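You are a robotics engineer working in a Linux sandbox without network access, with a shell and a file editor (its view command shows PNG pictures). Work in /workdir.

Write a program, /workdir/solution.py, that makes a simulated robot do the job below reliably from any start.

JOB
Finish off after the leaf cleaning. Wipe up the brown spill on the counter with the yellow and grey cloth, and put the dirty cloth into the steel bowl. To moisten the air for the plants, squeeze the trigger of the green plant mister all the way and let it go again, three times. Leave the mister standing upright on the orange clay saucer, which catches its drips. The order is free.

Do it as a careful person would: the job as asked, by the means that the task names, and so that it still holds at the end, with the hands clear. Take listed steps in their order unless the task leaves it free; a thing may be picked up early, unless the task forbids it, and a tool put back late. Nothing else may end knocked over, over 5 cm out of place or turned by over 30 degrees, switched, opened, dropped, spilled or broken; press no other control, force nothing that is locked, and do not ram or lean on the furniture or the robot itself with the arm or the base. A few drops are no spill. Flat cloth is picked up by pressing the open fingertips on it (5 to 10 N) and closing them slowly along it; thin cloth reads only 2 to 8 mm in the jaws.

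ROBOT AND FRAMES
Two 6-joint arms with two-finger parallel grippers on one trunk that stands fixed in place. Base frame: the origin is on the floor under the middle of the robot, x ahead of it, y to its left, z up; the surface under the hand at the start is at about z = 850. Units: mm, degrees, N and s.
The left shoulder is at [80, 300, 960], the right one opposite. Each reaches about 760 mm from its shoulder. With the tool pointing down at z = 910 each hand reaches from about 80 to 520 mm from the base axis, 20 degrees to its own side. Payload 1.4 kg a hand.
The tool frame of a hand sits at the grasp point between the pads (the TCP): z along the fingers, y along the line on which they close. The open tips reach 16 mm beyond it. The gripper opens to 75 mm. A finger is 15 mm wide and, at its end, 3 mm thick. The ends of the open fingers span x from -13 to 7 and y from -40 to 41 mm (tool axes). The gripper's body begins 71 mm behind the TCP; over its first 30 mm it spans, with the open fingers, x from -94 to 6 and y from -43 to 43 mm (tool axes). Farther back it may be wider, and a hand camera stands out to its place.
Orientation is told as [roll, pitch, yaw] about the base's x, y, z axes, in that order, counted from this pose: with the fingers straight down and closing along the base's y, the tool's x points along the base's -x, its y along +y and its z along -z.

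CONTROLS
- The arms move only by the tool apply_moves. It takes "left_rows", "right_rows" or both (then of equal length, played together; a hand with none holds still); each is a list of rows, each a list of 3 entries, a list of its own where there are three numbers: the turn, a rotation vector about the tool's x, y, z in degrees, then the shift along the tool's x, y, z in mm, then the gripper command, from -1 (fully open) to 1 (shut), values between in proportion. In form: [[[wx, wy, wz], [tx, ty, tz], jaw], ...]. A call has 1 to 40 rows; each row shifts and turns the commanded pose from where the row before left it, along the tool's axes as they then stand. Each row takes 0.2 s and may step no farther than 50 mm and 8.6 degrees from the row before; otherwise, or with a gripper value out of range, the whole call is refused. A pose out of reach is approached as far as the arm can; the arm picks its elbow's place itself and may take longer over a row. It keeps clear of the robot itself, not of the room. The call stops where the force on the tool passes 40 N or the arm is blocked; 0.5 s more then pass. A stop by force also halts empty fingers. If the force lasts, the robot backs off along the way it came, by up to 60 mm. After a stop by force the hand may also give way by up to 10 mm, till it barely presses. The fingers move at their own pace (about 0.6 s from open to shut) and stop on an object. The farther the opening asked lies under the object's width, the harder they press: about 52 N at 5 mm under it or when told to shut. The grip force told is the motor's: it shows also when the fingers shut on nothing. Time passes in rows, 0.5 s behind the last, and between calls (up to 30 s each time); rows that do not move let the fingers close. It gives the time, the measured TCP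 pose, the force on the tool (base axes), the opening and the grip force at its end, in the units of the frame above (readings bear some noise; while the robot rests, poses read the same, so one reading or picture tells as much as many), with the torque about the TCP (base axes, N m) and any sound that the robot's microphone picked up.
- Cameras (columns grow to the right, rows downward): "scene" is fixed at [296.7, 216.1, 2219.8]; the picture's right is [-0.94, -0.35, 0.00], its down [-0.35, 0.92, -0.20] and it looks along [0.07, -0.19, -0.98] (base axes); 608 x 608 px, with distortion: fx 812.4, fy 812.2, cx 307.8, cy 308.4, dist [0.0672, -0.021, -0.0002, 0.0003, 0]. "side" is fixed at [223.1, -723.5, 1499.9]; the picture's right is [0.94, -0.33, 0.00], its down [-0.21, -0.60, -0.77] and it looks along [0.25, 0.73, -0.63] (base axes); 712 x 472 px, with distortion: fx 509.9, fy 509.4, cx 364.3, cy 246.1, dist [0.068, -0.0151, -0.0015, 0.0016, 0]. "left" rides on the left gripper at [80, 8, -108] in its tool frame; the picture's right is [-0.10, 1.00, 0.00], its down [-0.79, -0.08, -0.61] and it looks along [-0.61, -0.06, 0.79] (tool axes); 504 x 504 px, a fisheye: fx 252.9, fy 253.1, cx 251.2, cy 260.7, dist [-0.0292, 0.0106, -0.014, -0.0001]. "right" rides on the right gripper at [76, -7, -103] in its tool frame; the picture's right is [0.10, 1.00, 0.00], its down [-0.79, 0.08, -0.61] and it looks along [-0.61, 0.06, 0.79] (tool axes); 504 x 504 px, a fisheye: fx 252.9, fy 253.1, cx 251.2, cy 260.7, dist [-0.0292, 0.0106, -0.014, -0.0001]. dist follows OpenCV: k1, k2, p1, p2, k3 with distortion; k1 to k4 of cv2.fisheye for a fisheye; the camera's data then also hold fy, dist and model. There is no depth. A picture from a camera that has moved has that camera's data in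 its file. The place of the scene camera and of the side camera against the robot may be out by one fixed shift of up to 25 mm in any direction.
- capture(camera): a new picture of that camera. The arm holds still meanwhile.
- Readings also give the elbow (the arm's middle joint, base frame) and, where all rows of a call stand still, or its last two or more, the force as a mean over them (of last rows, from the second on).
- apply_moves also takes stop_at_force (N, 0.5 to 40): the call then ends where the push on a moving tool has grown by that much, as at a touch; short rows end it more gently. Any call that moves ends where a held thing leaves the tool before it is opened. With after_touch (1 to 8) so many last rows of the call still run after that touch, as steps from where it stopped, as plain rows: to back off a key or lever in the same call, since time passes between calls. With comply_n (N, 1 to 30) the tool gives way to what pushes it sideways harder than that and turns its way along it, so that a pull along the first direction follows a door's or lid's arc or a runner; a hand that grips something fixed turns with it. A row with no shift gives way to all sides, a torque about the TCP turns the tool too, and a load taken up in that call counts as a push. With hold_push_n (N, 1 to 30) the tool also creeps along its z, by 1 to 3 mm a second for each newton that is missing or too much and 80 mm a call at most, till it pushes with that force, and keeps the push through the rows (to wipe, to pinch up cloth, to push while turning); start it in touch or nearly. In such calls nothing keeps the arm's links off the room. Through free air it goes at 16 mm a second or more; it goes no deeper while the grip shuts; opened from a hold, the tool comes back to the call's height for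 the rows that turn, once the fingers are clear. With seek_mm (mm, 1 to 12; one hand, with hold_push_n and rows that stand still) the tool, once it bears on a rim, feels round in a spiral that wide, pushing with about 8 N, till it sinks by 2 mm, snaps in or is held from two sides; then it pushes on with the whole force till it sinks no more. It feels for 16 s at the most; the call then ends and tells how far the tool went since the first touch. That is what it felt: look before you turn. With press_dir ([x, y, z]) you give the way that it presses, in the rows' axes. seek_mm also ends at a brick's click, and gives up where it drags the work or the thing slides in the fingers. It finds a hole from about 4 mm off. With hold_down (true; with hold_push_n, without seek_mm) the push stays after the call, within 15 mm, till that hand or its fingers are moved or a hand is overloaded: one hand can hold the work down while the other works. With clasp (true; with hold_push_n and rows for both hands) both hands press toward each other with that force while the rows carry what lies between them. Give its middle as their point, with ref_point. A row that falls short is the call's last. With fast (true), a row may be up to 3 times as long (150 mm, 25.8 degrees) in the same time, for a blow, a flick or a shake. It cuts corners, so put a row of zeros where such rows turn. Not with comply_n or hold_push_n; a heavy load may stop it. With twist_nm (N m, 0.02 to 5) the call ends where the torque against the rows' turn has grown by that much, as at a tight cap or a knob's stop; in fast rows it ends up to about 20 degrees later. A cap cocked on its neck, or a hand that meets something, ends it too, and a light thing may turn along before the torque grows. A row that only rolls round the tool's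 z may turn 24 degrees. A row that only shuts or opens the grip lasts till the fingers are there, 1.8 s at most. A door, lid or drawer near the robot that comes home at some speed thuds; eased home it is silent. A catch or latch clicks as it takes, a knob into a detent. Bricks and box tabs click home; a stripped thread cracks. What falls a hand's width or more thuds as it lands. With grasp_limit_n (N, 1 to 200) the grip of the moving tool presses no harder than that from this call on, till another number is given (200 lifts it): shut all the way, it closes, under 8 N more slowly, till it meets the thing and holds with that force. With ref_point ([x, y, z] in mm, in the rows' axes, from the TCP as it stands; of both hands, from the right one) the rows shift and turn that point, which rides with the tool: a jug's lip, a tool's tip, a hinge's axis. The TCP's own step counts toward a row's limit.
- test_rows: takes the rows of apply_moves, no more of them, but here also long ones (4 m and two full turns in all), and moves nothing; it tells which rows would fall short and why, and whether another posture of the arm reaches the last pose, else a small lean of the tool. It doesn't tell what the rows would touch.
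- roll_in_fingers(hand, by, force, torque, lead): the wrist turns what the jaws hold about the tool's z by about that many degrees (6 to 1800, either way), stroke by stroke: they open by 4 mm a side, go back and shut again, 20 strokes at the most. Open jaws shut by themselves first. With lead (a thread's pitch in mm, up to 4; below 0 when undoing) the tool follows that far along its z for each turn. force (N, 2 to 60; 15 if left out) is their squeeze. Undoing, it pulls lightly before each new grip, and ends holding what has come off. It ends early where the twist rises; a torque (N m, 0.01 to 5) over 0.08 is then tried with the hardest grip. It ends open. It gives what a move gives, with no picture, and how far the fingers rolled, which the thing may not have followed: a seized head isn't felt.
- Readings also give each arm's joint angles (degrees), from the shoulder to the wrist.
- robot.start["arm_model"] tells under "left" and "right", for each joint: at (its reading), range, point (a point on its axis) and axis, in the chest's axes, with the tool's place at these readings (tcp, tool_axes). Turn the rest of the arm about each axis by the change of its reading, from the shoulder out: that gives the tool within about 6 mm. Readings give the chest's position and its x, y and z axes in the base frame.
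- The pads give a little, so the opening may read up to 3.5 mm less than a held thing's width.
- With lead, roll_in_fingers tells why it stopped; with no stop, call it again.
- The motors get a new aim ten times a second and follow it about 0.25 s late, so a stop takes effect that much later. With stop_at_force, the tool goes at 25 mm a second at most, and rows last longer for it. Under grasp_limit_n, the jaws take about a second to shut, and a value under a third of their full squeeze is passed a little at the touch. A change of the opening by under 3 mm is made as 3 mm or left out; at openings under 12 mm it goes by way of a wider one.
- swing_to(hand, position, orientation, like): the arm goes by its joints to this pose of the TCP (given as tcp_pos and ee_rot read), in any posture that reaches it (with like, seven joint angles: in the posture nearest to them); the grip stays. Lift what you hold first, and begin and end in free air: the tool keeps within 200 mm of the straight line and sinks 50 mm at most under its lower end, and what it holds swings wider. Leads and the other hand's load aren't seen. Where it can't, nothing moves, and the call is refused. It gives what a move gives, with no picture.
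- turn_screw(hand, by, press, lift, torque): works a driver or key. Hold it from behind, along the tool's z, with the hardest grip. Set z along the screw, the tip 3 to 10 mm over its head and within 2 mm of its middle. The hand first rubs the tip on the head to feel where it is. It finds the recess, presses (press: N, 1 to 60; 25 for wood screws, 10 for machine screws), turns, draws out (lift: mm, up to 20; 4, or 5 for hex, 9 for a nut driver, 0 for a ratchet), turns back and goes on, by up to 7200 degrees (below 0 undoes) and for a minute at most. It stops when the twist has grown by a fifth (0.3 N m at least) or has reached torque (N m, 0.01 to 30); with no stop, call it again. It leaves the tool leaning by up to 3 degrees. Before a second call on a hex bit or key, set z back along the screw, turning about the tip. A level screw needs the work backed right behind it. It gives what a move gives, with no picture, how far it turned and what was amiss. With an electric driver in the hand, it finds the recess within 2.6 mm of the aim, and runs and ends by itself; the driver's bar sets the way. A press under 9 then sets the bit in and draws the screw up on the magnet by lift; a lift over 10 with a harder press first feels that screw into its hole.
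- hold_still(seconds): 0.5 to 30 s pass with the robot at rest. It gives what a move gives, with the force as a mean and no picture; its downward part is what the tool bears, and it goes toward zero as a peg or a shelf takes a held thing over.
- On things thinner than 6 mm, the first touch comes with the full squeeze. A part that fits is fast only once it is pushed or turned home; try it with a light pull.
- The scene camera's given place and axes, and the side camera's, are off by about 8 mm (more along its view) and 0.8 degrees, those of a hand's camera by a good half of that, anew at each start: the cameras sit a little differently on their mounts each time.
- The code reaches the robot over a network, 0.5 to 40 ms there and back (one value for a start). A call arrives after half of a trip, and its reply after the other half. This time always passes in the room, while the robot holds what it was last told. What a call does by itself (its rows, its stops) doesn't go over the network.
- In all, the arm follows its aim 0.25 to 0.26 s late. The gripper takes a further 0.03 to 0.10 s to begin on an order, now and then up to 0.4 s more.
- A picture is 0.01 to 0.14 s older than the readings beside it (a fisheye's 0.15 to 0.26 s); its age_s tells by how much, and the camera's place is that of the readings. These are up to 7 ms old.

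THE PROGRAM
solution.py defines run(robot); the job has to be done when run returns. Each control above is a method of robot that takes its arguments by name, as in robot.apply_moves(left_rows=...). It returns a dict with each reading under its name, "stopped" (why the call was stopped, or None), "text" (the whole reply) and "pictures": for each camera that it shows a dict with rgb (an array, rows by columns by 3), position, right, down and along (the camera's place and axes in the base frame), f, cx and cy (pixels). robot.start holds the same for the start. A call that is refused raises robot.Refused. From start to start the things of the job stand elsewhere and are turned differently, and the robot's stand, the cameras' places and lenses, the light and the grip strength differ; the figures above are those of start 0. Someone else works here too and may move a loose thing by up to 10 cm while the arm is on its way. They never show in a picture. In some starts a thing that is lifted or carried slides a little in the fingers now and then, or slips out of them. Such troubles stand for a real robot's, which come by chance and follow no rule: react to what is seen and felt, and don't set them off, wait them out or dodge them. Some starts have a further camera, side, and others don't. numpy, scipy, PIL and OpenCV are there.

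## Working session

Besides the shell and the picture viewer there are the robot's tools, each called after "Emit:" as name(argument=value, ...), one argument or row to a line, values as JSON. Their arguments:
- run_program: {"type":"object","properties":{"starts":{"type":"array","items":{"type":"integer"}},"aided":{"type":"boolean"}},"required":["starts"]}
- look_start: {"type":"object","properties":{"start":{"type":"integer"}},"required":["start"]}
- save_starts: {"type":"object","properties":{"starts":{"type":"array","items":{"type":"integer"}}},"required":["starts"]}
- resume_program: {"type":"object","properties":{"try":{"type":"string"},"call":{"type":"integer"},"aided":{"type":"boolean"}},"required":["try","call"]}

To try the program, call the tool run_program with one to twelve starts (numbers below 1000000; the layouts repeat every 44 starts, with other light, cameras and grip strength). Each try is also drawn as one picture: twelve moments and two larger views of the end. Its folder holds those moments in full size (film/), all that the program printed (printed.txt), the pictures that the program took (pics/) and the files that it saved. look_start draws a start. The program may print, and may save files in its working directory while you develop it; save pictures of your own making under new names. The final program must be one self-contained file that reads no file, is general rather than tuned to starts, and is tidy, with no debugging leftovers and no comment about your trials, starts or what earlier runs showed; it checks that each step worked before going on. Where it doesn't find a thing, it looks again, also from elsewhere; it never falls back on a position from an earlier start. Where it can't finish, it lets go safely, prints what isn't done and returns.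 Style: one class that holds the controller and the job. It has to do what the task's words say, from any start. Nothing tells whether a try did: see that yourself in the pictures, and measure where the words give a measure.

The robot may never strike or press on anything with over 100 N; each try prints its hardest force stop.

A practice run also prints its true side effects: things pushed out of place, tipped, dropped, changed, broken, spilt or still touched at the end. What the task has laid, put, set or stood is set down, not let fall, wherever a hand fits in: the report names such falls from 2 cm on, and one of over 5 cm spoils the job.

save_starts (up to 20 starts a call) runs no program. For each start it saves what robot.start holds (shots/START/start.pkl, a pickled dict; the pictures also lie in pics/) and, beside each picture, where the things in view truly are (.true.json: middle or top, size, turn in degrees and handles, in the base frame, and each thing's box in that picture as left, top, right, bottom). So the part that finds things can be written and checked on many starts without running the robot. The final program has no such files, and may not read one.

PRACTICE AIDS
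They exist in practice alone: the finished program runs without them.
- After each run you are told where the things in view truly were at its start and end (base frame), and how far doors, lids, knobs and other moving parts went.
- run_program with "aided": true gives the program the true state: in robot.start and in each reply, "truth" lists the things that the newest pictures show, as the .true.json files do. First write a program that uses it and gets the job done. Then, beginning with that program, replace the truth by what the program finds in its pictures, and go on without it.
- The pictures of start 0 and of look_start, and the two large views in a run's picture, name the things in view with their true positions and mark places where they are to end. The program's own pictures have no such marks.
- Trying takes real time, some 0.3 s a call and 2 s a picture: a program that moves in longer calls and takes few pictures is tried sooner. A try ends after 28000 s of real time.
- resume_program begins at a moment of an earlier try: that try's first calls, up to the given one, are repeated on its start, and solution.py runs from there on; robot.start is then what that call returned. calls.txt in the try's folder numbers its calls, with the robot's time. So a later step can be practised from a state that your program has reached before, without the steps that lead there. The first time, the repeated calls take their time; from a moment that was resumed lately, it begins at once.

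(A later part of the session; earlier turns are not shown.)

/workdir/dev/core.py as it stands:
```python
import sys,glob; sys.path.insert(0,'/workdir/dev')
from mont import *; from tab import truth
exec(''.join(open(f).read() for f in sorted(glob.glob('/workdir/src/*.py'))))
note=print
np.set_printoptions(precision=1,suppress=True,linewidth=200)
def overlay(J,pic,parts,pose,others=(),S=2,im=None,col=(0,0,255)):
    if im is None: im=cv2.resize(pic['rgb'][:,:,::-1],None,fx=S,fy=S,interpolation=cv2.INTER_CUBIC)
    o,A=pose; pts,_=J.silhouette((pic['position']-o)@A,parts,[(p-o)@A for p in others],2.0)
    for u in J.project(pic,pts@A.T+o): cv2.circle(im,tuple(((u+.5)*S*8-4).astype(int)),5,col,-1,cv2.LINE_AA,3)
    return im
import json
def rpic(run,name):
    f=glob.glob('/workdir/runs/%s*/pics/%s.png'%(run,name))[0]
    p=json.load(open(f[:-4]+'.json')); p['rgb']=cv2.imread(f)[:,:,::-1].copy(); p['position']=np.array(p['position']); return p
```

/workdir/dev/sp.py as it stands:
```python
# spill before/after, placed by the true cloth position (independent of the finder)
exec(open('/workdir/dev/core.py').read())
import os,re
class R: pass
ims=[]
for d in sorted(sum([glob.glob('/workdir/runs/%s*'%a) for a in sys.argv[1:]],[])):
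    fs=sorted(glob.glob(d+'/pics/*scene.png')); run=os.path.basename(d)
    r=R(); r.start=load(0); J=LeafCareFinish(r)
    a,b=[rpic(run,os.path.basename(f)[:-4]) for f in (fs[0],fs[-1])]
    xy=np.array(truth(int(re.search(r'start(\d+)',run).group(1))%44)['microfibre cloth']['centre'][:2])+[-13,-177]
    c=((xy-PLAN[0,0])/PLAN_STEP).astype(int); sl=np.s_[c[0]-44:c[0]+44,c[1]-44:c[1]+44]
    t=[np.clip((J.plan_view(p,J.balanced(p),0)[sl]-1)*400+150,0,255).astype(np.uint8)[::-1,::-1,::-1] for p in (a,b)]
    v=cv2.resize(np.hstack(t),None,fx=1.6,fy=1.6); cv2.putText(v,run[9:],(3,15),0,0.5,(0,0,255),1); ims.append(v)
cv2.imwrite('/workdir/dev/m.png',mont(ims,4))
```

```bash
cd /workdir && md5sum solution.py dev/solution_final.py && python dev/sp.py 069_start; ls runs | tail -8; for f in runs/069_start*/printed.txt; do echo "== $f"; cat $f; done
```

```text
23b171a1ed5d87979f114af655a2a1be  solution.py
23b171a1ed5d87979f114af655a2a1be  dev/solution_final.py
066_start83408
066_start94157
067_start327481
068_start327481
069_start438592
069_start549603
069_start650714
069_start761825
== runs/069_start438592/printed.txt
== runs/069_start549603/printed.txt
== runs/069_start650714/printed.txt
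== runs/069_start761825/printed.txt
```

View /workdir/dev/m.png

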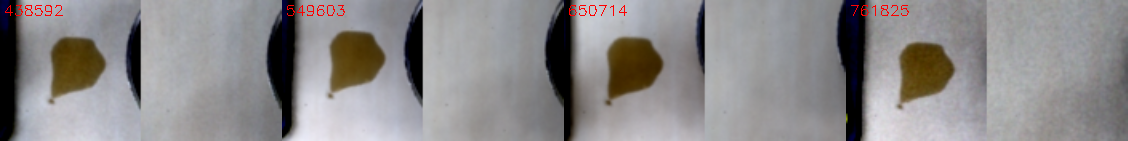

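```bash
cd /workdir && cat dev/sp.py; ls runs/069_start438592 runs/069_start438592/film; ls runs/067_start327481 runs/068_start327481; wc -l solution.py
```

```text
# spill before/after, placed by the true cloth position (independent of the finder)
exec(open('/workdir/dev/core.py').read())
import os,re
class R: pass
ims=[]
for d in sorted(sum([glob.glob('/workdir/runs/%s*'%a) for a in sys.argv[1:]],[])):
    fs=sorted(glob.glob(d+'/pics/*scene.png')); run=os.path.basename(d)
    r=R(); r.start=load(0); J=LeafCareFinish(r)
    a,b=[rpic(run,os.path.basename(f)[:-4]) for f in (fs[0],fs[-1])]
    xy=np.array(truth(int(re.search(r'start(\d+)',run).group(1))%44)['microfibre cloth']['centre'][:2])+[-13,-177]
    c=((xy-PLAN[0,0])/PLAN_STEP).astype(int); sl=np.s_[c[0]-44:c[0]+44,c[1]-44:c[1]+44]
    t=[np.clip((J.plan_view(p,J.balanced(p),0)[sl]-1)*400+150,0,255).astype(np.uint8)[::-1,::-1,::-1] for p in (a,b)]
    v=cv2.resize(np.hstack(t),None,fx=1.6,fy=1.6); cv2.putText(v,run[9:],(3,15),0,0.5,(0,0,255),1); ims.append(v)
cv2.imwrite('/workdir/dev/m.png',mont(ims,4))
runs/069_start438592:
calls.txt
film
film.png
pics
printed.txt
solution.py

runs/069_start438592/film:
00_0s.png
01_18s.png
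02_35s.png
03_55s.png
04_80s.png
05_95s.png
06_111s.png
07_130s.png
08_162s.png
09_185s.png
10_202s.png
11_203s.png
runs/067_start327481:
calls.txt
film
film.png
fit_01.png
fit_02.png
fit_03.png
fit_04.png
fit_05.png
fit_06.png
fit_07.png
fit_08.png
fit_09.png
fit_10.png
fit_11.png
fit_12.png
fit_13.png
fit_14.png
fit_15.png
fit_16.png
fit_17.png
fit_18.png
fit_19.png
fit_20.png
fit_21.png
log.pkl
notes.txt
pics
printed.txt
solution.py

runs/068_start327481:
calls.txt
film
film.png
pics
printed.txt
solution.py
1549 solution.py
```

```bash
cd /workdir && python - <<'E'
import cv2,glob,numpy as np
ims=[]
for d in sorted(glob.glob('runs/069_start*')):
    f=sorted(glob.glob(d+'/film/*.png'))[-1]
    im=cv2.imread(f); im=cv2.resize(im,(760,int(760*im.shape[0]/im.shape[1])))
    cv2.putText(im,d[-6:],(5,22),0,0.8,(0,0,255),2); ims.append(im)
h=max(i.shape[0] for i in ims)
ims=[cv2.copyMakeBorder(i,0,h-i.shape[0],0,0,0) for i in ims]
cv2.imwrite('dev/end069.png',np.vstack([np.hstack(ims[:2]),np.hstack(ims[2:])]))
E
for d in runs/065_start* runs/066_start* runs/069_start*; do md5sum $d/solution.py; done | cut -c1-8 | sort | uniq -c
```

```text
     20 23b171a1
```

View /workdir/dev/end069.png

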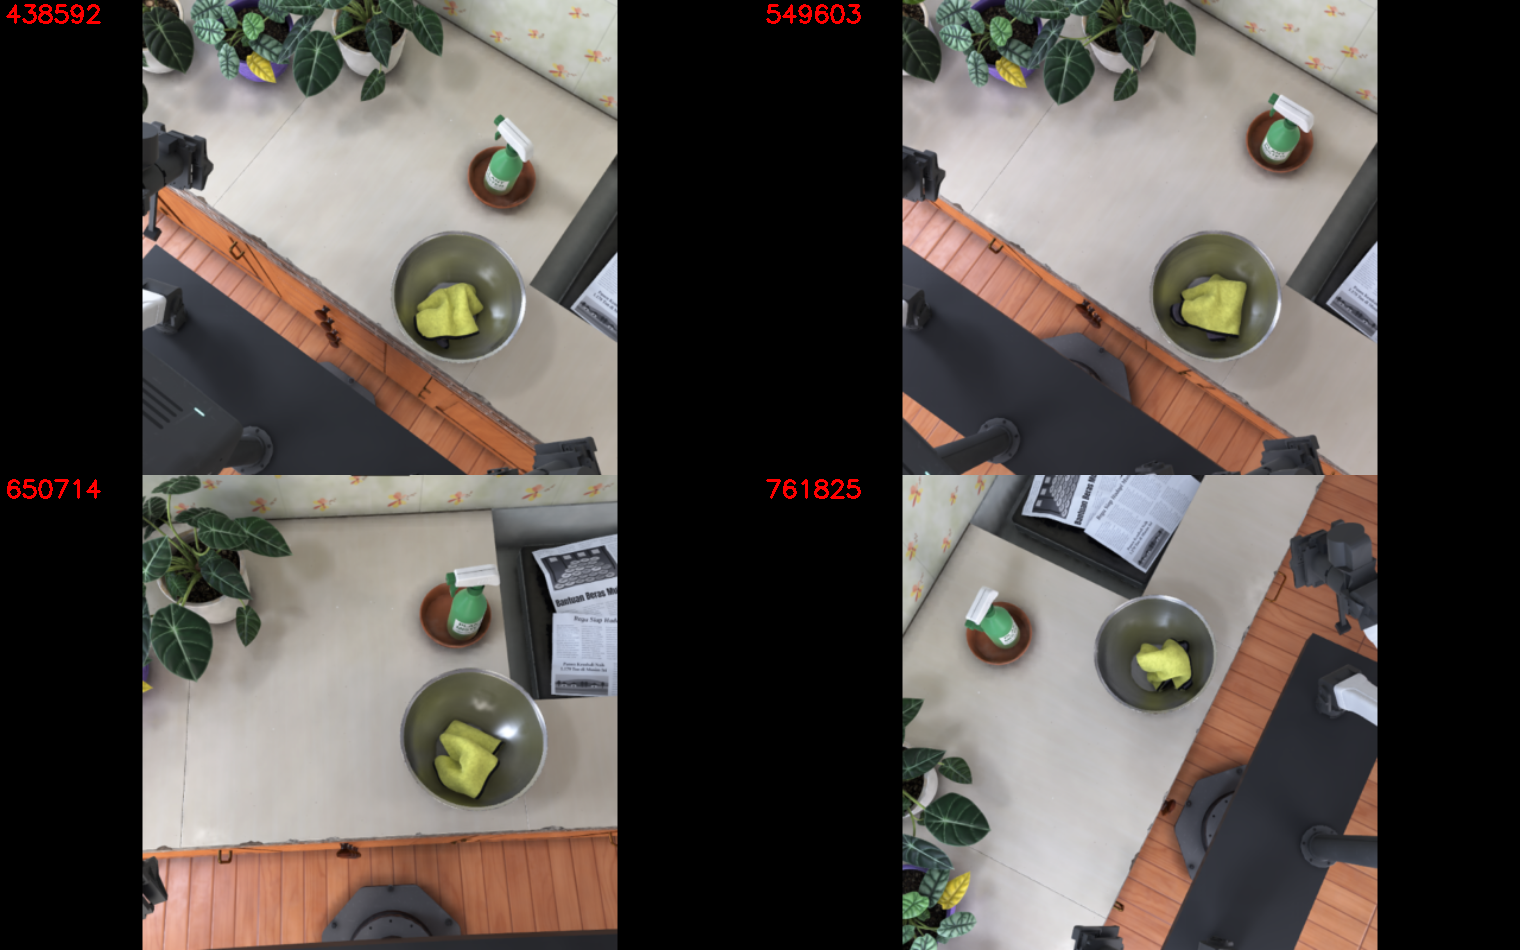

